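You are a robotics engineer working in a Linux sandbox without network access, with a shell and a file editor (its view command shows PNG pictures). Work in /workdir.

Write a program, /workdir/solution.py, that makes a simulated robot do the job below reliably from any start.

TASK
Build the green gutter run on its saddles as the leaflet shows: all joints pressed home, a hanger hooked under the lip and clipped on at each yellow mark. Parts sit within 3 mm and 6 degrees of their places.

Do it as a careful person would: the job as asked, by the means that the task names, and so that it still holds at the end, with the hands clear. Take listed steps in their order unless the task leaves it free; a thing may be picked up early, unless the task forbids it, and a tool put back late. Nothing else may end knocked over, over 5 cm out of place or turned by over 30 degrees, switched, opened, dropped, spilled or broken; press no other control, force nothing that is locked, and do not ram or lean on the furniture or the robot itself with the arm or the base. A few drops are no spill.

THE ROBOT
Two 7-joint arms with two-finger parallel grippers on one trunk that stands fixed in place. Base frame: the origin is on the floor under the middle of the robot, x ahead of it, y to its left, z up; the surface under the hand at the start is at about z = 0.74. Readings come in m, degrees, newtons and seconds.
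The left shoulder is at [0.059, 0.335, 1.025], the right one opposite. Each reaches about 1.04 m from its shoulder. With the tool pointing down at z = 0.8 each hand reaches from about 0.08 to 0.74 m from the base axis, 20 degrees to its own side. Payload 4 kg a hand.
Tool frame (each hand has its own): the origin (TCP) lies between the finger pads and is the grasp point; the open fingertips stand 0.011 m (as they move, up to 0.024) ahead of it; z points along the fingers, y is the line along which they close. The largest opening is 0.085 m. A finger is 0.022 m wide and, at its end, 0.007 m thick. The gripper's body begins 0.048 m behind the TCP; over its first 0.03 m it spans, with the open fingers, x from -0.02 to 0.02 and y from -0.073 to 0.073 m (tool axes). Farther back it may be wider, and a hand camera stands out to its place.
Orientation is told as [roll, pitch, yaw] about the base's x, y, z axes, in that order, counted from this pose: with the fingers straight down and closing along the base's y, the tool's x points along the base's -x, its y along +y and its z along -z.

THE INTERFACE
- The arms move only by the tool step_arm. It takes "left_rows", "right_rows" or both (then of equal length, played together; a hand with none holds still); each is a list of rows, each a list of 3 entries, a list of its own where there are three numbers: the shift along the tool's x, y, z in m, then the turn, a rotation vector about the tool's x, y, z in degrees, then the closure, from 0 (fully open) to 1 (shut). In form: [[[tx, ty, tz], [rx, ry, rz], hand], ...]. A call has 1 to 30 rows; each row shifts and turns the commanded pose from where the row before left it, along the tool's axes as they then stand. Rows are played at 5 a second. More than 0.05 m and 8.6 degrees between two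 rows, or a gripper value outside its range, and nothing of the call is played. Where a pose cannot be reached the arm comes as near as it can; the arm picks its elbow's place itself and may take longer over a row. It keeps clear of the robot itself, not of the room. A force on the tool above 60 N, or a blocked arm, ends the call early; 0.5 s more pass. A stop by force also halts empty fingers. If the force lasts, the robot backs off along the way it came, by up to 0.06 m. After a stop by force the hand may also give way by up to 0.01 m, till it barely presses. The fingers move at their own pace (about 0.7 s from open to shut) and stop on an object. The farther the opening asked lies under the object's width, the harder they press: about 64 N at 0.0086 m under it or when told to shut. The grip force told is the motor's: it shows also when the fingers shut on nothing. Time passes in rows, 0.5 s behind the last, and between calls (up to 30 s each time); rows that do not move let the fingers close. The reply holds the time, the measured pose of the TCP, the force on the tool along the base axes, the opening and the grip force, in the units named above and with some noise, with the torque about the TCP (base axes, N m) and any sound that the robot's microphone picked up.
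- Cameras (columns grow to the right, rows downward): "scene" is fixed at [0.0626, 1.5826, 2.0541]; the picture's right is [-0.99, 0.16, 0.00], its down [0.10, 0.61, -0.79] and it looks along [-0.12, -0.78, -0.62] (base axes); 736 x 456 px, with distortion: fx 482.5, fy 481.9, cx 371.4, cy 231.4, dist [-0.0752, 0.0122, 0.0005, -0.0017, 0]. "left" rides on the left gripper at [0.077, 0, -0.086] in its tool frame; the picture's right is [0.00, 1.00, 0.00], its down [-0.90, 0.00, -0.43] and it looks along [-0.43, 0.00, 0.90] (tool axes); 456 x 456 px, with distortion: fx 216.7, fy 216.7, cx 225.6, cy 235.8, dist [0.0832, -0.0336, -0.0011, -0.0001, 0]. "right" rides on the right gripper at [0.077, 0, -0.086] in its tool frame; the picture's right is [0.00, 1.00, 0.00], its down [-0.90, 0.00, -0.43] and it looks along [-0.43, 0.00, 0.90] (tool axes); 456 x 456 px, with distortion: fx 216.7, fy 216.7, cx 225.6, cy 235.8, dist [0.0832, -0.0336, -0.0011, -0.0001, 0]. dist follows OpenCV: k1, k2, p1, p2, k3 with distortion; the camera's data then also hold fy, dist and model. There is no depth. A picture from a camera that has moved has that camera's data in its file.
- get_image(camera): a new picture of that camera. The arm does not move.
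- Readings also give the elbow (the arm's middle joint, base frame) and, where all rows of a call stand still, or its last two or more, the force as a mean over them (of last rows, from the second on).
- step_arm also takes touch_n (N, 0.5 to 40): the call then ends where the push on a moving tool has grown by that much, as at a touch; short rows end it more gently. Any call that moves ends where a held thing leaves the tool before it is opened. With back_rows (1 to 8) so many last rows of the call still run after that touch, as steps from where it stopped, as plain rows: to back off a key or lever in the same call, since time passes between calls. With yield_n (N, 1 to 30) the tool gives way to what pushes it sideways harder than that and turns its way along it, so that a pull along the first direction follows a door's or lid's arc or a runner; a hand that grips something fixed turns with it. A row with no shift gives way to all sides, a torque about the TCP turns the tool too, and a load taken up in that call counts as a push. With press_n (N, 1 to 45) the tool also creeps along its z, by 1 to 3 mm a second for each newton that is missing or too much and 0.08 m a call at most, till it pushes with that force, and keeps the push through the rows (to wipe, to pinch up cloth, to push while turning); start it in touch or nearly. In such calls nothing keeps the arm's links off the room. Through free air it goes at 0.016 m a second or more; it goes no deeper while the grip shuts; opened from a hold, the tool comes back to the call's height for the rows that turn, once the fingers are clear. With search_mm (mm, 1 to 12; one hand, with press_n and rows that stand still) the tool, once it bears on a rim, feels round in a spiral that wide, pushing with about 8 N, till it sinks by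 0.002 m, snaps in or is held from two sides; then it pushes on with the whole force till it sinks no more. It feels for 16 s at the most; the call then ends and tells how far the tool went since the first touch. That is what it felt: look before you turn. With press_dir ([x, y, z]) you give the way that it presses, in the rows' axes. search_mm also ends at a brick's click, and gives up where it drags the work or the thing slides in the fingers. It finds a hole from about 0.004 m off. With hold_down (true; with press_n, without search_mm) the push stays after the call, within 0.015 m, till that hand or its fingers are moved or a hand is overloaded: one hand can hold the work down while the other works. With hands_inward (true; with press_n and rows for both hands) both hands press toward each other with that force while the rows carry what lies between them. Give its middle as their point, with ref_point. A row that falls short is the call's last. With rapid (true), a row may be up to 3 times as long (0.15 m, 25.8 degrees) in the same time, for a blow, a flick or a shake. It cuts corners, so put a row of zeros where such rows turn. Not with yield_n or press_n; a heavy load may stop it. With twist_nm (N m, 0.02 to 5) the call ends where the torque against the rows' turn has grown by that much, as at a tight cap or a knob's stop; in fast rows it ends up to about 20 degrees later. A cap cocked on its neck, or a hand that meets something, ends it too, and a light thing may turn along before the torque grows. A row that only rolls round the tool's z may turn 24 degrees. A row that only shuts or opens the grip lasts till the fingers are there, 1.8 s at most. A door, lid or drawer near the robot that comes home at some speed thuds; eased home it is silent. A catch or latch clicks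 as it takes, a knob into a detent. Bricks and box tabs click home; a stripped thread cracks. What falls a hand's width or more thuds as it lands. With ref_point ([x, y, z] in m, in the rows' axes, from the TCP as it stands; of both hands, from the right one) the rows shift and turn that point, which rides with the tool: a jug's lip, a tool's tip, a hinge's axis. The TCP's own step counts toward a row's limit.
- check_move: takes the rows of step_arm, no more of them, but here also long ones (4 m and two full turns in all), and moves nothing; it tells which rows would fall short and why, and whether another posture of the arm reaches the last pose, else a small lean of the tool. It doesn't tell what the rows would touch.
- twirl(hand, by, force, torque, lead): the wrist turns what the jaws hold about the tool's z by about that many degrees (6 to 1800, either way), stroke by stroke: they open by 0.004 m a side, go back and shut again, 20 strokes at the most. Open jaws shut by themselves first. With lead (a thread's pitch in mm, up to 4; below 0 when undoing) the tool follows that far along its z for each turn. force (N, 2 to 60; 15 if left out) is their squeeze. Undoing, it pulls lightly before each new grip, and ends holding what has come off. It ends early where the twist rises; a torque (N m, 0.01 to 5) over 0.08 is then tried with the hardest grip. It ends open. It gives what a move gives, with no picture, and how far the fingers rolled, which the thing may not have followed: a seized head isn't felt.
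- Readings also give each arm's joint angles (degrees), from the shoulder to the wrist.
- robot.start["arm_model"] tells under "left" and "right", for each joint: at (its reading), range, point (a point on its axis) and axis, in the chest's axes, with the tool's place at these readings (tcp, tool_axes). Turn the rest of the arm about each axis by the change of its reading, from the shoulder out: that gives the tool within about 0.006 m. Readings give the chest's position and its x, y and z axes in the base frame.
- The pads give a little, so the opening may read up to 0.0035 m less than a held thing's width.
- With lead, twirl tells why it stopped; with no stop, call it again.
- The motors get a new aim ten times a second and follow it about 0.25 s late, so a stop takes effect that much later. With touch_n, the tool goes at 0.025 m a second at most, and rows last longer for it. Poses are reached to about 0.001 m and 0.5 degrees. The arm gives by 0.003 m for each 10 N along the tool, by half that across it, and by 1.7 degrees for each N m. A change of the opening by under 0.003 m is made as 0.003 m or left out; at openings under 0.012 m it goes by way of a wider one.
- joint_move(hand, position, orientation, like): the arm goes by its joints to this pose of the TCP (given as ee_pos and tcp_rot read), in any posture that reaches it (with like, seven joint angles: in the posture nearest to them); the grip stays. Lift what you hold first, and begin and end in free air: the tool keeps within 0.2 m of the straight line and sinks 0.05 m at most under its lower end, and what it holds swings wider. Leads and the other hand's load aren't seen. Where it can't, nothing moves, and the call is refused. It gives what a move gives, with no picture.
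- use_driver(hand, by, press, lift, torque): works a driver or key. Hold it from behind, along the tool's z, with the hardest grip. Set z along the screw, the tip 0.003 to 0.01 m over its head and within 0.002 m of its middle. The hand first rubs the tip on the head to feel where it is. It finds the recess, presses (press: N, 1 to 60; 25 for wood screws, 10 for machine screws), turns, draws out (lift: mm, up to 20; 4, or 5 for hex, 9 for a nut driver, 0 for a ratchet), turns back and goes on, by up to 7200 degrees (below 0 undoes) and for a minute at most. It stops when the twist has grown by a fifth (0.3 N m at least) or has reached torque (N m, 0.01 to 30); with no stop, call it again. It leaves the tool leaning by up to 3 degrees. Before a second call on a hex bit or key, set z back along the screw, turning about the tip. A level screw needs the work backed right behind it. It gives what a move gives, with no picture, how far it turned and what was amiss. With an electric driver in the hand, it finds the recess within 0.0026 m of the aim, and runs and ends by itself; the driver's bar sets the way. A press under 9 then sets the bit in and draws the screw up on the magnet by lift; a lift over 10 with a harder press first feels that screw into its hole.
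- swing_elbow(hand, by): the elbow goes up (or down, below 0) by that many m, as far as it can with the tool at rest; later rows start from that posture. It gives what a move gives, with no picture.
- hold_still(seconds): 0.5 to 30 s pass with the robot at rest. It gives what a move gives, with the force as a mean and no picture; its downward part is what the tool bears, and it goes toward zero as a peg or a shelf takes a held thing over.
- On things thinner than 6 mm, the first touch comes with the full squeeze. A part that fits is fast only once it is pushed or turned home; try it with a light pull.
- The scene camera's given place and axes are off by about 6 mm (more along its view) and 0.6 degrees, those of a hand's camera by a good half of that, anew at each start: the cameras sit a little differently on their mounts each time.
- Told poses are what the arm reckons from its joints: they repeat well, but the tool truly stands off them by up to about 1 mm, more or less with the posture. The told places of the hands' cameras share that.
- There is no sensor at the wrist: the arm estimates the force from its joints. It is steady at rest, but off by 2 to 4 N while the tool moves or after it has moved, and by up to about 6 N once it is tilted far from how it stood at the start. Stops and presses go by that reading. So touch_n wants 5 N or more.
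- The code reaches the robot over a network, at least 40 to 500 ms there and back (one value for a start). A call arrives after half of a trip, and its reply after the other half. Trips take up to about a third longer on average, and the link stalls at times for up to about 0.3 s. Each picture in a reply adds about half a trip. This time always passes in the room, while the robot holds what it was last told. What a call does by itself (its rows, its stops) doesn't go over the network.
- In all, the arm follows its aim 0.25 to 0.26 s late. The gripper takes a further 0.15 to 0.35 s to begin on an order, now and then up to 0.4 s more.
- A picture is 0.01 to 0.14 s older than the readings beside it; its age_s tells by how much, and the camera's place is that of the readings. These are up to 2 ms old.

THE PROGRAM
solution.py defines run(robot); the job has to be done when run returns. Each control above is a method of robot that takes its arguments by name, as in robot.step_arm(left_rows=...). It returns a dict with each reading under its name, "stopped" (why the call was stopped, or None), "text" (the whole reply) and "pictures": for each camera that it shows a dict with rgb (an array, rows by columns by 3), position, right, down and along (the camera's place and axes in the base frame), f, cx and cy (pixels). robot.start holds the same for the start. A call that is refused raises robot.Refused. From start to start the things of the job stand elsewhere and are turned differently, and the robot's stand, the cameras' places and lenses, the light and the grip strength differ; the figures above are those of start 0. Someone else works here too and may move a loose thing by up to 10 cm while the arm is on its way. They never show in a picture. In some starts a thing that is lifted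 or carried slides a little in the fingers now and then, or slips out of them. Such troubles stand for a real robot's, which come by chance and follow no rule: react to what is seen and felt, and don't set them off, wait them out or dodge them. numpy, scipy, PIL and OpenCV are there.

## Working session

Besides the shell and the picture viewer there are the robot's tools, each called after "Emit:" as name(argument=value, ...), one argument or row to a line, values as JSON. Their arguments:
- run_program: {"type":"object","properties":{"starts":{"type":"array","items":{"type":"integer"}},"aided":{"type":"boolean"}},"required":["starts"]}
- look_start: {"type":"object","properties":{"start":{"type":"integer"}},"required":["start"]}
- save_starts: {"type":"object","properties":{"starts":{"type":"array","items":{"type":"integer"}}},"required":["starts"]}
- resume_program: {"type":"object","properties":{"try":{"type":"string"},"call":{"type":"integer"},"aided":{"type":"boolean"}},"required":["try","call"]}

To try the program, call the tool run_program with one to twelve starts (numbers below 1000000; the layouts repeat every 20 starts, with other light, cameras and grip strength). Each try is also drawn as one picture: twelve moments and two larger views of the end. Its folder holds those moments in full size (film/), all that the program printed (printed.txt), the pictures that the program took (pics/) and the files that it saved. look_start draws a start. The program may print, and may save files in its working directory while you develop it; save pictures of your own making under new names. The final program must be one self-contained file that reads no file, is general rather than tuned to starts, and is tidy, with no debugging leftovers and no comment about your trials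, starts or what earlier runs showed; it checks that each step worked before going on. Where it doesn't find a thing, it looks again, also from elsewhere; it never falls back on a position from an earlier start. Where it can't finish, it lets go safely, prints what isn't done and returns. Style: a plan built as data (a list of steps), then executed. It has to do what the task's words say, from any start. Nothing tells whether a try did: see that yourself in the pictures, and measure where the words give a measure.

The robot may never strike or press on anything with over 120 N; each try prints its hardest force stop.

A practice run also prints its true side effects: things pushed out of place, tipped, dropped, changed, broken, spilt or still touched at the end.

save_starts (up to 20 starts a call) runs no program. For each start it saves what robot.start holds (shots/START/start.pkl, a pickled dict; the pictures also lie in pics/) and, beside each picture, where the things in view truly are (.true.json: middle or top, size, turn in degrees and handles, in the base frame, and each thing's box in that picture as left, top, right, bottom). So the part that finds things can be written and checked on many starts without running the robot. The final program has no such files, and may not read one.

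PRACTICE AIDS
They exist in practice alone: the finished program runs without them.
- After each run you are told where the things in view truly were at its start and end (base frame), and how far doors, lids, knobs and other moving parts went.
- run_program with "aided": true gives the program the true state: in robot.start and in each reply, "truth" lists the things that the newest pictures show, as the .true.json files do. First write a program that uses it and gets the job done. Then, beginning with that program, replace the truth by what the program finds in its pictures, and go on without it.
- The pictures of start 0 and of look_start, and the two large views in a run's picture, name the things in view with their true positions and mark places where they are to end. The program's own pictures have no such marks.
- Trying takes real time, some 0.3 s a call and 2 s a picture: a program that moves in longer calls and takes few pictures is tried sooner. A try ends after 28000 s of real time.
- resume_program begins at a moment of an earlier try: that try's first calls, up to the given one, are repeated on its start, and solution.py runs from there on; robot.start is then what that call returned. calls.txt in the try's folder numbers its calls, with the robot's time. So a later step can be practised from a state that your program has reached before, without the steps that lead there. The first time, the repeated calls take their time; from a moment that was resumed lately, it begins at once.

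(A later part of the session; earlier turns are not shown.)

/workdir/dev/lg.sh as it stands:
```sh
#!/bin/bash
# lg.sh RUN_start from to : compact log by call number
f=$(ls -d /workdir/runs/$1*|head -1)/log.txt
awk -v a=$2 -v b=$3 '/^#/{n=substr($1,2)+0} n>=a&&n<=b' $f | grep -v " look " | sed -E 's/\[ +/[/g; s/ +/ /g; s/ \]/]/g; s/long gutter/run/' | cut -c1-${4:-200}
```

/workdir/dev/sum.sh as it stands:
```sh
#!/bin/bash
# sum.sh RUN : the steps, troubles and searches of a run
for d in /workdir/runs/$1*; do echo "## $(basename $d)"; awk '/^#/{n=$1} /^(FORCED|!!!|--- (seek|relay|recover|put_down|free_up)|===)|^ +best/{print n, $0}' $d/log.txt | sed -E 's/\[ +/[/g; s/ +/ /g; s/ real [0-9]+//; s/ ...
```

```bash
cd /workdir; ls runs | tail -30; dev/sum.sh 076_start301 | head -60
```

```text
057_start8
058_start16
059_start12
059_start17
059_start18
059_start19
062_start10
062_start11
062_start13
062_start19
062_start9
063_start200
063_start201
063_start202
063_start207
064_start200
065_start200
066_start200
067_start200
068_start200
069_start200
070_start200
071_start200
072_start200
073_start200
074_start200
075_start200
076_start200
076_start301
076_start303
## 076_start301
 === find the board and the parts (state 0)
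#5 best 0.51  long gutter [570.4 200.3 832.7] [-0.1 -0. 0.2] err[0.4 0.3 -0.3] y-90.0 t0
#23 best 0.55  joiner [-162.5 -255.4 10.4] [0.1 0. 0. ] err[0.5 0.6 -0.6] y0.0 t90
#23 best 0.77  short gutter [-161.6 -429.6 8.1] [-0. 0.2 0. ] err[1.4 0.4 -0.9] y0.0 t90
#23 best 0.70  hanger [-181.3 -167.9 -16.5] [-0.1 0.1 -21.9] err[0.7 1.1 -1.5] y-112.0 t1
#23 best 0.69  hanger [-197. 3.8 -16.5] [-0.1 -0.1 -16.8] err[0. 0.8 -1.5] y-107.0 t1
#23 best 0.69  hanger [-162.6 -84.1 -16.5] [-0. 0. 0.1] err[0.4 0.9 -1.5] y-90.0 t1
#23 best 0.81  outlet [-155.1 112.4 -20.2] [0. -0. 150.9] err[-1.1 0.4 -0.2] y71.0 t0
#23 best 0.79  strainer [-161.2 190.3 1.1] [0.1 0.1 35.3] err[-1.2 0.3 0.1] y90.0 t0
#23 === press the joiner onto the long gutter (state 23)
#36 FORCED DROP ('joiner', 0.1, 0, 0)
#37 !!! put_joiner Trouble the joiner has slipped out of the hand
#37 --- recover []
#45 === press the joiner onto the long gutter (state 45)
#45 --- seek ['joiner']
#53 best 0.48  joiner [-149.4 -250.2 10.4] [-0.1 -0.1 0. ] err[-0.4 0.8 -0.6] y0.0 t90
#84 !!! put_joiner Trouble a joint has come apart
#84 --- recover []
#130 === press the joiner onto the long gutter (state 130)
#130 --- seek ['joiner']
#139 best 0.04  joiner [-22.2 -229.2 10.4] [-0. -0. -80.7] err[-23.2 -68.2 -0.6] y-1.0 t90
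#139 best 0.40  joiner [0. -158.8 9.7] [-0.2 0.2 -0.4] moved[22.2 70.4 -0.7] err[-1. 2.2 -1.3] y-1.0 t90
#139 --- free_up ['joiner']
#139 --- relay ['joiner']
#179 --- seek ['joiner']
#188 best 0.53  joiner [-160.2 -268.1 10.4] [0. -0. -2.3] err[-0.2 0.9 -0.6] y-2.0 t90
#228 !!! put_joiner Trouble the joiner does not snap
#228 --- recover []
#232 --- put_down ['right']
#287 !!! hold Trouble the right hand does not reach its place
#287 !!! centre_run Trouble the right hand does not reach its place
#287 !!! recover Trouble the right hand does not reach its place
#287 --- recover []
#327 === press the joiner onto the long gutter (state 327)
#327 --- seek ['joiner']
#335 best 0.56  joiner [-193. -272.8 10.4] [-0. 0. 4.2] err[0. 0.2 -0.6] y4.0 t90
#368 === press the short gutter into the joiner (state 368)
#386 FORCED DROP ('short gutter', 0.1, 0, 0)
#387 !!! put_short Trouble the short gutter has slipped out of the hand
#387 --- recover []
#395 === press the short gutter into the joiner (state 395)
#395 --- seek ['short gutter']
#403 best 0.77  short gutter [-163.1 -427.8 8. ] [-0. -0.1 3.6] err[1.9 0.2 -1. ] y4.0 t90
#441 === find the yellow marks (state 441)
#443 === hook and clip on hanger 1 (state 443)
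#447 --- seek ['hanger']
#456 best 0.67  hanger [-219.9 -183.2 -16.5] [0. -0. -17.7] err[0.1 1.8 -1.5] y-108.0 t1
#465 FORCED DROP ('hanger', 0.1, 0, 0)
#466 !!! put_hanger Trouble the hanger has slipped out of the hand
#466 --- recover []
#473 === hook and clip on hanger 1 (state 473)
#473 --- seek ['hanger']
#482 best 0.66  hanger [-220.9 -182.6 -16.5] [0. 0. -18.3] err[0.1 1.4 -1.5] y-108.0 t1
#513 === hook and clip on hanger 2 (state 513)
#518 --- seek ['hanger']
#526 best 0.68  hanger [-207.1 -98.5 -16.5] [-0. 0. 4.2] err[-0.1 1.5 -1.5] y-86.0 t1
#560 === hook and clip on hanger 3 (state 560)
#567 --- seek ['hanger']
#575 best 0.68  hanger [-248. -13.1 -16.5] [0. -0. -12.8] err[-0. 0.9 -1.5] y-103.0 t1
```

```bash
cd /workdir && cat src/c_camera.py src/d_fit.py
```

```text
# ---------------------------------------------------------------- pictures

TONES = np.array([[1 / 3, 1, -0.5], [1 / 3, 0, 1], [1 / 3, -1, -0.5]], np.float32)  # light, warm, green


def sample(image, uv):
    """The image's values at these pixel positions."""
    flat = uv.reshape(-1, 2).astype(np.float32)
    grid = np.resize(flat, (len(flat) // 1000 + 1, 1000, 2))
    values = cv2.remap(image, grid, None, cv2.INTER_LINEAR, borderMode=cv2.BORDER_REPLICATE)
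    return values.reshape(-1, *image.shape[2:])[:len(flat)].reshape(uv.shape[:-1] + image.shape[2:])


class Camera:
    """What has been learnt of a hand's camera: its error on the mount, and how it shows the board's wood."""

    def __init__(self):
        self.error = np.zeros(6)
        self.wood = None


class View:
    """One picture, with the things that were close to the lens when it was taken."""

    def __init__(self, picture, camera, near=()):
        self.camera, self.near = camera, list(near)
        self.rgb = np.asarray(picture["rgb"], np.float32)
        axes = Rot.from_matrix(np.column_stack([picture[name] for name in ("right", "down", "along")]))
        self.told = pose(1000 * np.array(picture["position"]), axes.as_matrix())
        self.lens = np.array([[picture["f"], 0, picture["cx"]],
                              [0, picture.get("fy", picture["f"]), picture["cy"]], [0, 0, 1]], float)
        self.dist = np.array(picture.get("dist", np.zeros(5)), float)
        self.raw_tones = np.log(cv2.GaussianBlur(self.rgb, (0, 0), 0.6) + 6) @ TONES
        self.blue = np.log(cv2.GaussianBlur(self.rgb[..., 2], (0, 0), 0.6) + 6)  # wood is dark in it, wire light
        lines = cv2.morphologyEx(self.blue, cv2.MORPH_TOPHAT, np.ones((5, 5)))
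        self.mesh = cv2.medianBlur(cv2.GaussianBlur(lines, (0, 0), 1.5), 5)  # how full of thin light lines each place is
        if camera.wood is None:
            camera.wood = self.wood_tone()

    @property
    def T(self):
        return self.told @ screw(self.camera.error)

    @property
    def tones(self):
        return self.raw_tones - self.camera.wood.astype(np.float32)

    def wood_tone(self):
        """How the board's wood looks: the common tone nearest to what the tone of the black fingers foretells."""
        uv = np.stack(np.meshgrid(*(np.arange(0.0, size, 8) for size in self.rgb.shape[1::-1])), -1).reshape(-1, 2)
        fingers = cast(self.T[:3, 3], 100 * self.rays(uv), self.near)[0] == HAND
        tone = np.median(sample(self.raw_tones, uv[fingers]), axis=0) + (1.17, 0.51, 0.08)
        tones = self.raw_tones[self.raw_tones[..., 0] > tone[0] - 0.7]
        for reach in (0.15, 0.1, 0.1):
            like = tones[np.hypot(tones[:, 1] - tone[1], 3 * (tones[:, 2] - tone[2])) < reach]
            tone = np.median(like, axis=0) if len(like) > 500 else tone
        return tone

    def pixels(self, points):
        seen = apply(inv(self.T), points)
        x, y = np.moveaxis(seen[..., :2] / np.maximum(seen[..., 2:], 1e-3), -1, 0)
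        k1, k2, p1, p2, k3 = self.dist
        r2 = np.minimum(x * x + y * y, 2.6)
        gain = 1 + r2 * (k1 + r2 * (k2 + r2 * k3))
        u = x * gain + 2 * p1 * x * y + p2 * (r2 + 2 * x * x)
        v = y * gain + 2 * p2 * x * y + p1 * (r2 + 2 * y * y)
        return np.stack([u, v], -1) * self.lens.diagonal()[:2] + self.lens[:2, 2]

    def rays(self, uv):
        flat = cv2.undistortPointsIter(uv.reshape(-1, 1, 2).astype(float), self.lens, self.dist,
                                       None, None, (3, 20, 1e-6)).reshape(-1, 2)
        return np.c_[flat, np.ones(len(flat))] @ self.T[:3, :3].T

    def on_level(self, uv, z):
        eye, rays = self.T[:3, 3], self.rays(uv)
        return eye + rays * (z - eye[2]) / rays[:, 2:]

    def shows(self, uv, margin=0):
        return np.all((uv >= margin) & (uv <= vec(*self.rgb.shape[1::-1]) - 1 - margin), axis=-1)


def grain_map(view, grid):
    """The wood's grain as seen on a level grid of points, and where it is seen well."""
    uv = view.pixels(grid)
    tones = sample(view.tones, uv)
    smooth = cv2.GaussianBlur(tones, (0, 0), 1.2)
    steep = unit(view.T[:3, 3] - grid)[..., 2] > 0.6
    wood = view.shows(uv, 2) & steep & (np.hypot(smooth[..., 1], 2 * smooth[..., 2]) < 0.2) & (smooth[..., 0] > -0.7)
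    return smooth[..., 0] - cv2.GaussianBlur(tones[..., 0], (0, 0), 3.5), wood.astype(np.uint8)


def best_shift(patch, area):
    """Where the patch lies in the area, from its middle, and a weight that tells in which directions that is sure."""
    fit = cv2.matchTemplate(area, patch, cv2.TM_CCOEFF_NORMED).astype(float)
    i, j = np.unravel_index(fit.argmax(), fit.shape)
    if fit[i, j] < 0.7 or min(i, j) == 0 or max(i, j) == len(fit) - 1:
        return None
    q = fit[i - 1:i + 2, j - 1:j + 2]
    mixed = (q[2, 2] + q[0, 0] - q[2, 0] - q[0, 2]) / 4
    bend = -np.array([[q[2, 1] + q[0, 1] - 2 * q[1, 1], mixed], [mixed, q[1, 2] + q[1, 0] - 2 * q[1, 1]]])
    if np.linalg.eigvalsh(bend)[0] < 1e-3:
        return None
    slope = vec(q[2, 1] - q[0, 1], q[1, 2] - q[1, 0]) / 2
    return vec(i, j) - len(fit) // 2 + np.linalg.solve(bend, slope), np.linalg.cholesky(bend / np.trace(bend)).T


def calibrate(camera, views, grid, level):
    """Finds the camera's error on its mount by making the board's grain agree between views.

    Returns the height of the board's top."""
    half = 12
    for reach in (9, 3, 2):
        grid[..., 2] = level
        maps, wide = [grain_map(view, grid) for view in views], half + reach
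        clear = [cv2.erode(wood, np.ones((2 * half + 9,) * 2), borderValue=0) for _, wood in maps]
        pairs = []
        for a in range(len(views)):
            for b in range(a):
                for i, j in 10 * np.argwhere((clear[a] & clear[b])[wide:-wide:10, wide:-wide:10]) + wide:
                    found = best_shift(maps[a][0][i - half:i + half + 1, j - half:j + half + 1],
                                       maps[b][0][i - wide:i + wide + 1, j - wide:j + wide + 1])
                    if found:
                        moved = grid[i, j] + found[0] @ (grid[[1, 0], [0, 1]] - grid[0, 0])
                        pairs.append(((a, b), (views[a].pixels(grid[i, j]), views[b].pixels(moved)), found[1]))
        if len(pairs) < 40:
            raise Trouble("the board's grain is not seen well enough to calibrate a camera")
        owner, uv, weight = (np.array(column) for column in zip(*pairs))
        axes = unit(grid[[1, 0], [0, 1]] - grid[0, 0])

        def misfit(x):
            camera.error, places = x[:6], np.zeros((len(pairs), 2, 3))
            for k in np.unique(owner):
                places[owner == k] = views[k].on_level(uv[owner == k], x[6])
            gaps = (places[:, 0] - places[:, 1]) @ axes.T
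            return np.r_[np.einsum("nij,nj->ni", weight, gaps).ravel(), x[:3] * 0.03, x[3:6] * 15]

        x = least_squares(misfit, np.r_[camera.error, level], loss="cauchy", f_scale=reach / 8, x_scale="jac").x
        camera.error, level = x[:6], x[6]
    return level


# ---------------------------------------------------------------- fitting shapes to pictures

# Usual tone of each stuff next to the board's wood (light, warm, green), and its spread.
TONE = np.array([(-0.1, 0, 0), (-0.75, -0.5, 0.21), (-0.48, -0.5, -0.08), (0.25, -0.46, -0.06), (-0.1, -0.33, -0.05),
                 (0.2, -0.42, -0.06), (-1.1, -0.42, -0.06), (0, -0.15, 0.08), (-1.15, -0.46, -0.07), (-0.15, -0.43, -0.06)])
SPREAD = np.array([(0.3, 0.06, 0.015), (0.4, 0.2, 0.05), (0.25, 0.07, 0.015), (0.3, 0.07, 0.015), (0.3, 0.1, 0.02),
                   (0.35, 0.06, 0.015), (0.35, 0.1, 0.03), (0.3, 0.1, 0.03), (0.25, 0.08, 0.02), (1.0, 0.1, 0.03)])


class Thing:
    def __init__(self, name, shape, T=None):
        self.name, self.shape, self.T = name, shape, T

    @property
    def middle(self):
        return apply(self.T, self.shape.middle)


def cast(eye, rays, things):
    """The stuff that each ray meets first, at which multiple of its length, and the number of that thing."""
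    rays = rays.astype(np.float32)
    stuff, depth, owner = np.full(len(rays), ELSE), np.full(len(rays), np.inf, np.float32), np.full(len(rays), -1)
    for number, thing in enumerate(things):
        shape, back = thing.shape, inv(thing.T)
        corners, local = shape.faces - apply(back, eye), (rays @ back[:3, :3].T).astype(np.float32)
        low, high = (f(corners, axis=(0, 1)) / (local + 1e-9) for f in (np.min, np.max))
        near = np.flatnonzero(np.maximum(low, high).min(axis=1) >= np.minimum(low, high).max(axis=1).clip(0) - 1e-3)
        if not len(near):
            continue
        height = np.einsum("ij,ij->i", corners[:, 0], shape.normals)
        walls = unit(np.cross(corners, np.roll(corners, -1, axis=1))) * np.sign(height)[:, None, None]
        inside = np.ones((len(near), len(corners)), bool)
        for side in range(4):
            inside &= local[near] @ walls[:, side].T.astype(np.float32) >= -1e-4
        ray, face = np.nonzero(inside & (np.abs(height) > 1e-3))
        ray = near[ray]
        far = height[face] / np.einsum("ij,ij->i", local[ray], shape.normals[face])
        far[shape.stuff[face, 0] == WOOD] *= 1.015  # what lies flat on wood is seen in front of it
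        order = np.argsort(-far)
        order = order[(far[order] > 0.05) & (far[order] < depth[ray[order]])]
        ray, face = ray[order], face[order]
        depth[ray], owner[ray], stuff[ray] = far[order], number, shape.stuff[face, (height[face] > 0).astype(int)]
    return stuff, depth, owner


class Outline:
    """The points of a thing's edges that a view should show, with the stuff on either side of each."""

    def __init__(self, view, thing, others):
        self.view = view
        scene, eye = [thing, *others, *view.near], view.T[:3, 3]
        points, tangents = apply(thing.T, thing.shape.edge), thing.shape.tangent @ thing.T[:3, :3].T
        uv = view.pixels(points)
        along = view.pixels(points + 0.5 * tangents) - uv
        kept = np.flatnonzero(view.shows(uv, 5) & (np.linalg.norm(along, axis=1) > 0.08))
        rays = points[kept] - eye
        aside = unit(np.cross(rays, tangents[kept])) * np.linalg.norm(rays, axis=1)[:, None] / view.lens[0, 0]
        stuff, depth, owner = (np.reshape(a, (2, -1)) for a in cast(eye, np.r_[rays - 0.1 * aside, rays + 0.1 * aside], scene))
        a, b = stuff
        sharp = np.linalg.norm((TONE[b] - TONE[a]) / np.hypot(SPREAD[a], SPREAD[b]), axis=1) > 1.3
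        good = sharp & (depth.min(axis=0) > 0.99) & (owner == 0).any(axis=0)
        kept, rays, aside, stuff = kept[good], rays[good], aside[good], stuff[:, good]
        wide = cast(eye, np.r_[rays - 2 * aside, rays + 2 * aside], scene)[0].reshape(2, -1)
        good = (wide == stuff).all(axis=0)
        self.index = kept = kept[good]
        self.points, self.stuff = points[kept], stuff[:, good]
        normals = unit(along[kept]) @ np.array([[0, 1], [-1, 0]])
        toward = view.pixels(points[kept] + aside[good]) - uv[kept]
        self.normals = normals * np.sign(np.sum(normals * toward, axis=1))[:, None]

    def match(self, move, reach):
        """Looks across each edge for the step between its two stuffs: where it is, and how clear (0 to 1)."""
        uv = self.view.pixels(apply(move, self.points))
        steps = np.arange(-2 * reach - 4, 2 * reach + 5) / 2
        a, b = self.stuff
        gap = TONE[b] - TONE[a]
        axis = gap / (SPREAD[a] ** 2 + SPREAD[b] ** 2)
        axis /= np.sum(axis * gap, axis=1)[:, None]
        tones = sample(self.view.tones, uv[:, None] + steps[:, None] * self.normals[:, None])
        level = np.einsum("nsk,nk->ns", tones - TONE[a][:, None], axis).clip(-0.3, 1.3)
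        rise = (level[:, 8:] + level[:, 6:-2] - level[:, 2:-6] - level[:, :-8]) / 2
        best = np.argmax(rise * (1 - 0.3 * (steps[4:-4] / reach) ** 2), axis=1)
        clear = rise[np.arange(len(best)), best].clip(0, 1)
        uv = uv + steps[4 + best, None] * self.normals
        colours = sample(self.view.rgb, uv[:, None] + np.linspace(-2, 2, 9)[:, None] * self.normals[:, None])
        change = colours[:, -1] - colours[:, 0]
        share = np.einsum("nsk,nk->ns", colours - colours[:, :1], change) / (np.sum(change ** 2, axis=1)[:, None] + 1)
        finer = 2 - (share.clip(0, 1).sum(axis=1) - 0.5) / 2
        return uv + finer.clip(-1, 1)[:, None] * self.normals, clear


class Rings:
    """The points of a cage's wire rings that a view should show. They serve in place of its outline."""

    def __init__(self, view, thing, others):
        self.view, eye, a = view, view.T[:3, 3], np.linspace(0, 2 * np.pi, 48, endpoint=False)
        points, ahead = (apply(thing.T, [(r * np.cos(b), r * np.sin(b), z) for r, z in thing.shape.rings for b in a + by])
                         for by in (0, 0.01))

        def seen(places):
            return view.shows(view.pixels(places), 5) & (cast(eye, places - eye, [*others, *view.near])[1] > 0.99)

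        kept, inside = seen(points), apply(thing.T, thing.shape.cloud[::3] * (0.8, 0.8, 0.9) + (0, 0, 4))
        self.points = points[kept]
        self.normals = unit(view.pixels(ahead) - view.pixels(points))[kept] @ np.array([[0, 1], [-1, 0]])
        mesh = sample(view.mesh, view.pixels(inside))[seen(inside)]
        self.trust = np.clip(np.percentile(mesh, 30) / 0.02, 0, 1) if len(mesh) else 0.0  # rings count only on a mesh

    def match(self, move, reach):
        """Looks across each ring for a thin light line: where it is, and how clear (0 to 1)."""
        uv, steps = self.view.pixels(apply(move, self.points)), np.arange(-4 * reach - 10, 4 * reach + 11) / 4
        across = uv[:, None] + steps[:, None] * self.normals[:, None]
        level = sum(sample(self.view.blue, across + by * self.normals[:, None, ::-1] * (1, -1)) for by in (-1.5, 0, 1.5)) / 3
        ridge = level[:, 10:-10] - 0.7 * np.maximum(level[:, 20:], level[:, :-20]) - 0.3 * np.minimum(level[:, 20:], level[:, :-20])
        best = np.argmax(ridge * (1 - 0.3 * (steps[10:-10] / reach) ** 2), axis=1)
        return uv + steps[10 + best, None] * self.normals, self.trust * (ridge[np.arange(len(best)), best] / 0.12).clip(0, 1)


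def fit(things, views, others, slack, frame=None, reaches=(6, 3, 2), doubt=0):
    """Moves things, as one, until their edges agree with the views; returns the share of edges that then do.

    slack tells how far they may be from where they were thought to be: along and about the frame's axes.
    doubt is a number of edge points that count as disagreeing, so that a few good ones prove nothing."""
    frame = pose(things[0].middle) if frame is None else frame
    slack, x = np.r_[slack[:3], np.radians(slack[3:])], np.zeros(6)
    scene = [*things, *(other for other in others if other not in things)]
    for reach in reaches:
        outlines = [(Rings if thing.shape.rings else Outline)(view, thing, [other for other in scene if other is not thing])
                    for view in views for thing in things]
        outlines, undo = [o for o in outlines if len(o.points)], inv(frame @ screw(x))
        if not outlines:
            return 0.0
        for _ in range(2):
            found = [o.match(frame @ screw(x) @ undo, reach) for o in outlines]
            clear = np.concatenate([c for _, c in found])

            def gaps(six):
                move = frame @ screw(six) @ undo
                return np.concatenate([np.sum((o.view.pixels(apply(move, o.points)) - uv) * o.normals, axis=1)
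                                       for o, (uv, _) in zip(outlines, found)])

            gap = gaps(x)
            slope = np.column_stack([(gaps(x + 1e-4 * e) - gap) / 1e-4 for e in np.eye(6)])
            step = np.zeros(6)
            for spread in np.geomspace(reach, reach / 3, 5):
                weight = 0.3 * (clear - 0.2).clip(0) / (1 + ((gap + slope @ step) / spread) ** 2) ** 2
                step = -np.linalg.solve(slope.T * weight @ slope + np.diag(slack ** -2),
                                        slope.T @ (weight * gap) + x / slack ** 2)
            x, gap = x + step, gap + slope @ step
        for thing in things:
            thing.T = frame @ screw(x) @ undo @ thing.T
    fit.n = len(gap)  # DEV
    across, agree = unit(slope[:, :3]), (clear > 0.4) & (np.abs(gap) < 1.2)
    shares = eigh(across.T * agree @ across + 0.5 * np.eye(3), across.T @ across + (2 + doubt) * np.eye(3), eigvals_only=True)
    return float(shares[:2].mean() ** (0.65 if things[0].shape.rings else 1))  # much of a ring is always lost in the mesh


def best_fit(things, starts, views, others, slack, enough=0.7, **how):
    """Fits from several starting poses and keeps the best."""
    tried = []
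    for start in starts:
        for thing, T in zip(things, start):
            thing.T = T
        tried.append((fit(things, views, others, slack, **how), [thing.T for thing in things]))
        if tried[-1][0] > enough:
            break
    best_fit.all = [round(a, 2) for a, _ in tried]  # DEV
    agree, poses = max(tried, key=lambda entry: entry[0])
    for thing, T in zip(things, poses):
        thing.T = T
    return agree


def yellow_marks(gutter, views, others):
    """Where along a gutter the marks on the inside of its back wall are."""
    ys = np.arange(gutter.shape.cloud[:, 1].min() + 5, gutter.shape.cloud[:, 1].max() - 5, 0.5)
    wall = apply(gutter.T, [[(GUTTER[2][0], y, z) for z in (20, 30, 40, 50)] for y in ys])
    total, count = np.zeros((2, len(ys)))
    for view in views:
        eye, uv = view.T[:3, 3], view.pixels(wall)
        stuff, depth, _ = cast(eye, wall.reshape(-1, 3) - eye, [gutter, *others, *view.near])
        weight = view.shows(uv, 3) & ((stuff == GREY) & (depth > 0.99)).reshape(uv.shape[:2])
        weight = weight * ((unit(wall - eye) @ gutter.T[:3, 0]) > 0.15)
        total += np.sum(weight * sample(view.tones, uv)[..., 1], axis=1)
        count += weight.sum(axis=1)
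    warm = total / count.clip(1)
    warm = np.where(count > 1, warm - np.median(warm[count > 1] if count.max() > 1 else 0), 0)
    runs, number = label(warm > 0.12)
    return [float(np.average(ys[runs == k], weights=warm[runs == k] - 0.12)) for k in range(1, number + 1)
            if 5 < np.sum(runs == k) < 24 and warm[runs == k].max() > 0.22]


def edge_field(view):
    """The strength and direction of the edge at each pixel, whichever of its sides is the lighter."""
    image = cv2.GaussianBlur(view.raw_tones * np.float32((1, 1, 2)), (0, 0), 0.8)
    slope = cv2.Sobel(image, -1, 1, 0) / 16 + 1j * cv2.Sobel(image, -1, 0, 1) / 8
    doubled = np.sum(slope ** 2, axis=-1)
    doubled = doubled / (np.abs(doubled) ** 0.75 + 0.03 ** 1.5)
    return np.float32(np.dstack([doubled.real, doubled.imag]))


class Likeness:
    """How a part looked in the hand when it was gripped. Later pictures show how it has moved in the fingers."""

    def __init__(self, view, part):
        eye, (rows, columns) = view.T[:3, 3], view.rgb.shape[:2]
        rays = 100 * view.rays(np.stack(np.meshgrid(np.arange(columns), np.arange(rows)), -1))
        _, depth, owner = (a.reshape(rows, columns) for a in cast(eye, rays, [part, *view.near]))
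        depth = cv2.erode(np.where(owner == 0, depth, 9), np.ones((7, 7)))
        clear = (depth < 9) & (cv2.dilate(np.uint8(owner > 0), np.ones((13, 13))) == 0)
        edges = edge_field(view)[clear]
        kept = np.argsort(-np.linalg.norm(edges, axis=1))[:2500]
        self.points = apply(inv(part.T), eye + rays[clear.ravel()][kept] * depth[clear][kept, None])
        self.edges = edges[kept]

    def follow(self, view, part, tool):
        """Moves the part between the pads to where it matches the view; returns how well it then does."""
        field, points = edge_field(view), apply(inv(tool) @ part.T, self.points)
        fall = unit(-tool[2, [0, 2]])

        def move(x):
            slide = x[0] * fall + x[1] * vec(fall[1], -fall[0])
            return at(slide[0], 0, slide[1]) @ turn("y", x[2])

        def match(x):
            edges = sample(field, view.pixels(apply(tool @ move(x), points)))
            return np.sum(edges * self.edges) / np.linalg.norm(edges) / np.linalg.norm(self.edges)

        start = max((vec(slide, 0, 0) for slide in np.arange(-2, 22, 0.5)), key=lambda x: match(x) - 0.006 * x[0])
        best = minimize(lambda x: 0.02 * np.hypot(x[1], x[2]) - match(x), start, method="Nelder-Mead",
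                        options={"initial_simplex": start + 0.7 * np.tri(4, 3, -1), "xatol": 0.05}).x
        part.T = tool @ move(best) @ inv(tool) @ part.T
        Likeness.info = best, 0  # DEV
        return match(best)
```

```bash
cd /workdir && dev/lg.sh 076_start301 62 135 170
```

```text
#62 [172] L[7.8 189.2 119.][0.1 0.3 90.] F[-1 0 -1] w85.2 d0.5 
 fit 0.82 n147 run [0.7 0.2 44.1] [0. -0. 0.2] moved[-0.7 -0.5 0.] err[0.7 0.2 -0.9] y-90.0 t0
#64 [174] L[7.6 188.1 23.8][-0.1 -0.1 90.3] F[-1 -1 -1] w85.2 d0.7 
#65 [177] L[7.5 188.1 -6.][-0.1 -0.1 90.3] F[0 0 0] w85.2 d0.5 
#66 [180] R[-65.4 -211.5 90.5][-0.2 -0.1 270.4] F[1 0 0] w2.0 d1.4 
 follow 0.95 [2.6 -0.1 -1.1] joiner [0. -198.6 36.6] [-1. -0.1 0.4] err[0. -0.6 -0.4] y0.0 t88
 fit 0.61 n66 run [1.4 0.5 44.1] [0. 0. 0.2] moved[0.8 0.3 0.] err[1.4 0.5 -0.9] y-90.0 t0
#68 [182] R[-63.8 -211.9 94.4][0.4 -0.2 270.3] F[1 0 -1] w2.0 d0.4 
 follow 0.96 [0.3 -0. -0.1] joiner [1.7 -198.7 40.4] [-0.5 -0.2 0.3] err[-0.3 -0.7 -0.6] y0.0 t89
 fit 0.63 n72 run [1.3 0.4 44.1] [0. -0. 0.2] moved[-0.2 -0.1 0.] err[1.3 0.4 -0.9] y-90.0 t0
#70 [183] R[-63.9 -212.1 93.8][0.9 0.1 270.3] F[2 1 -1] w2.0 d0.5 
#71 [185] L[8.1 174.5 -5.8][-0.1 -0.1 90.3] F[0 2 0] w85.2 d1.2 
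#72 [188] R[-63.6 -174.9 95.5][0.8 -0.1 269.7] F[0 -3 2] w2.0 d1.5 
#73 [191] L[8.5 132.5 -5.7][-0.2 -0.2 90.2] F[-1 2 -2] w85.2 d0.6 R[-63.7 -217.7 95.4][1.1 -0.1 269.9] F[-1 0 3] w2.0 d1.3 
#74 [192] R[-63.7 -218. 99.][1. 0.1 269.9] F[-1 0 0] w2.0 d1.0 
--- squeeze ['joiner'] real 239
#75 [194] L[8.7 132.3 -5.9][-0.3 -0.2 90.1] F[-1 4 -1] w85.2 d2.7 R[-63.4 -217.4 98.7][0.9 0.1 269.9] F[-2 -4 1] w2.0 d2.1 
#76 [195] L[8.7 131.7 -5.9][-0.4 -0.2 90.1] F[-2 8 -1] w85.2 d5.3 R[-63. -218.1 98.8][1. 0.1 269.9] F[-1 -4 0] w2.0 d3.8 
#77 [197] L[8.5 131.3 -5.9][-0.5 -0.2 90.1] F[-1 13 -1] w85.2 d8.4 R[-62.7 -217.8 99.1][0.9 0.1 269.9] F[-2 -7 1] w2.0 d5.2 
#78 [198] L[9.3 130.4 -5.9][-0.5 -0.2 89.9] F[0 15 -1] w85.2 d10.3 R[-62.7 -218.2 99.2][0.8 0.1 270.] F[-3 -10 3] w2.0 d6.8 heard: snap
#79 [200] L[9.5 130.1 -5.8][-0.7 -0.1 89.8] F[-1 3 -1] w85.2 d0.4 R[-62.3 -218.2 99.6][0.9 0.1 270.] F[0 3 -1] w2.0 d0.6 
#80 [201] L[9.8 129.9 -5.2][-1. -0.2 89.8] F[0 12 0] w85.2 d6.6 
#81 [202] R[-62.2 -218.2 99.6][1. 0.2 269.8] F[-1 0 2] w18.0 d0.6 
#82 [204] R[-61.9 -218.9 99.5][1. 0.3 270.] F[-1 0 1] w2.0 d1.1 
#83 [205] L[10.3 129.5 -5.7][-1.3 -0.1 89.6] F[0 3 0] w85.2 d0.5 
#84 [208] L[7.9 190.8 -5.7][-0.1 -0.3 90.1] F[-1 0 -1] w85.2 d0.7 R[-63.8 -174.9 97.3][1. 0.2 269.9] F[-1 0 2] w2.0 d1.3 heard: pop
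!!! put_joiner Trouble a joint has come apart
--- recover [] real 271
#85 [210] L[8.3 190.8 64.6][-0.1 -0.3 90.2] F[-1 0 -1] w85.2 d0.8 
#86 [211] R[-64. -175. 97.2][1. 0.2 269.8] F[-1 0 1] w18.0 d0.2 
#87 [213] R[-63.9 -175.9 167.6][1. 0.2 269.8] F[0 0 1] w18.0 d0.5 
#88 [214] L[8.1 191.1 139.][-0.1 -0.3 90.2] F[-1 0 -1] w85.2 d0.8 R[-63.8 -176. 167.3][0.9 0.2 269.8] F[0 0 1] w18.0 d0.3 
#89 [216] R[-63.8 -176.1 167.3][0.9 0.2 269.8] F[0 0 1] w85.2 d0.1 
--- inspect [] real 279
#90 [220] L[-116.2 150.4 167.][-0.2 -25. 180.1] F[0 0 -1] w85.2 d0.6 R[-114.1 -199.5 167.6][0.2 -25.1 180.2] F[0 0 1] w85.2 d0.3 
#93 [223] L[-33.4 60.3 200.4][-0.2 0.1 179.9] F[0 -1 -1] w85.2 d0.2 R[-31.8 -339.7 199.7][0.2 0.3 180.3] F[-1 0 2] w85.2 d0.7 
 fit 0.85 n948 board [-69.9 -100.1 -20.2] [-0. -0. 0.2] moved[-0.1 -0.1 -0.] 
 fit 0.63 n1181 run [2. 8.9 44.1] [-0. -0. -0.5] moved[1.2 8.7 -0.] err[0. -0.1 -0.9] y-91.0 t0
--- centre_run [6] real 287
--- inspect [] real 287
#96 [227] L[-116.3 150.3 167.2][-0. -24.8 180.] F[-3 -1 0] w85.2 d0.5 R[-114.7 -199.9 167.6][0.3 -25. 180.] F[-1 -1 2] w85.2 d0.5 
#99 [230] L[-33.6 60.1 200.5][0.1 -0. 179.9] F[-1 -1 1] w85.2 d0.3 R[-31.6 -339.6 200.1][0.2 0.2 180.4] F[-1 0 0] w85.2 d0.4 
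 fit 0.84 n960 board [-70. -100.1 -20.2] [-0. -0. 0.3] moved[-0.1 0.1 -0.] 
 fit 0.85 n945 run [1.9 9. 44.1] [-0. -0. -0.6] moved[1.2 0.2 -0.] err[-0.1 0. -0.9] y-91.0 t0
--- hold ['left'] real 294
#102 [236] L[64.8 148.4 113.7][-0.1 0.1 269.4] F[0 1 -2] w85.2 d0.7 
 fit 0.77 n203 run [2.7 9.2 44.1] [0. -0. -0.6] moved[0.8 0.2 0.] err[0.7 0.2 -0.9] y-91.0 t0
#104 [238] L[64.8 148.4 113.7][-0.1 0.1 269.4] F[0 1 -2] w18.4 d0.0 
#105 [239] L[65.5 148.7 117.5][-0.1 0.2 269.4] F[-1 1 -1] w18.4 d0.6 
#106 [242] L[66.3 148.3 69.4][0.1 -0.3 269.4] F[0 1 -1] w18.4 d0.4 
#107 [244] L[65.5 148.5 69.4][0.1 -0. 269.3] F[-3 0 -1] w2.4 d0.5 
--- hold ['right'] real 303
#108 [248] R[63. -96.9 113.6][15.2 -0.3 269.6] F[-1 0 1] w85.2 d1.5 
 fit 0.55 n225 run [2.9 9.7 44.1] [0. 0. -0.6] moved[0.2 0.5 0.] err[0.9 0.7 -0.9] y-91.0 t0
#110 [251] R[62.7 -96.9 113.5][15.2 -0.3 269.6] F[-1 0 1] w18.0 d0.3 
#111 [252] R[63.3 -98.8 115.3][15. 0.2 269.5] F[-1 -1 1] w18.0 d0.6 
#112 [254] R[63.5 -86. 69.6][15.1 -0.4 269.1] F[-1 -2 1] w18.0 d0.3 
#113 [256] R[63.5 -86. 69.6][15.1 -0.3 269.2] F[0 -1 2] w2.4 d0.3 
#114 [258] L[62.6 139.8 69.6][0.3 0. 270.2] F[2 0 1] w2.4 d1.3 R[63.4 -95.2 69.6][15.2 -0.1 270.1] F[0 1 -1] w2.4 d0.8 
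#115 [259] L[61.9 139.7 69.8][0.2 -0.2 270.2] F[4 1 3] w2.4 d0.7 R[63. -95. 70.1][15.1 -0.3 270.1] F[0 -1 0] w2.4 d0.6 
#116 [261] L[62.1 139.7 69.5][0.3 -0.1 270.2] F[6 1 2] w2.4 d0.8 R[63.4 -94.9 69.7][15.1 0. 270.1] F[1 -3 2] w2.4 d0.6 
#117 [262] L[62.1 139.7 69.6][0.2 0. 270.1] F[8 0 2] w2.4 d0.8 R[63.1 -94.9 69.8][15.1 -0.1 270.] F[1 -3 2] w2.4 d0.4 
#118 [263] L[61.9 139.9 69.8][0.3 -0.1 270.1] F[9 2 2] w2.4 d0.8 R[63. -94.7 70.][15.1 -0.2 270.1] F[3 -3 2] w2.4 d0.4 
#119 [265] L[62. 140. 69.5][0.3 0. 270.1] F[3 0 1] w18.0 d0.8 
#120 [267] R[62.9 -94.1 69.3][15.1 -0.1 270.] F[1 0 0] w18.0 d0.7 
#121 [269] L[59. 139.6 138.7][0.1 0.3 270.1] F[2 0 0] w18.0 d3.0 
#122 [271] L[59. 139.5 138.3][0.1 0.3 270.1] F[2 0 0] w85.2 d3.2 
#123 [272] R[61.2 -111.4 136.4][15.1 -0.1 270.] F[0 0 -3] w18.0 d2.0 
#124 [274] R[61.2 -111.4 135.9][15.1 -0.1 270.] F[0 0 -3] w85.2 d2.2 
--- inspect [] real 348
#125 [279] L[-119.2 150.3 167.][-0.3 -24.8 180.1] F[2 -2 1] w85.2 d3.3 R[-115.6 -198.5 167.7][-0.1 -24.9 180.] F[-1 1 0] w85.2 d1.6 
#128 [282] L[-36.2 60.4 199.8][-0.5 0.3 180.4] F[2 1 2] w85.2 d2.6 R[-34.1 -338.4 200.8][-0.3 0.1 180.1] F[-1 0 -1] w85.2 d2.5 
 fit 0.85 n960 board [-70. -100. -20.2] [-0. -0. 0.3] moved[-0. 0.1 -0.] 
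 fit 0.91 n977 run [0.4 0.3 44.1] [-0. -0. 0.2] moved[-0.3 0.3 -0.] err[0.4 0.3 -0.9] y-90.0 t0
=== press the joiner onto the run (state 130)
--- put_joiner ['joiner'] real 356
--- take [] real 356
--- seek ['joiner'] real 356
#131 [286] R[-141.3 -548.5 250.6][-0.3 0. 180.] F[-1 1 -1] w85.2 d2.1 
#132 [290] L[-2.6 -146.4 178.1][-10.3 0.2 270.2] F[3 0 1] w85.2 d2.9 
#134 [295] L[-117.8 -152.8 140.8][0.1 -25. 180.2] F[2 0 1] w85.2 d0.9 
```

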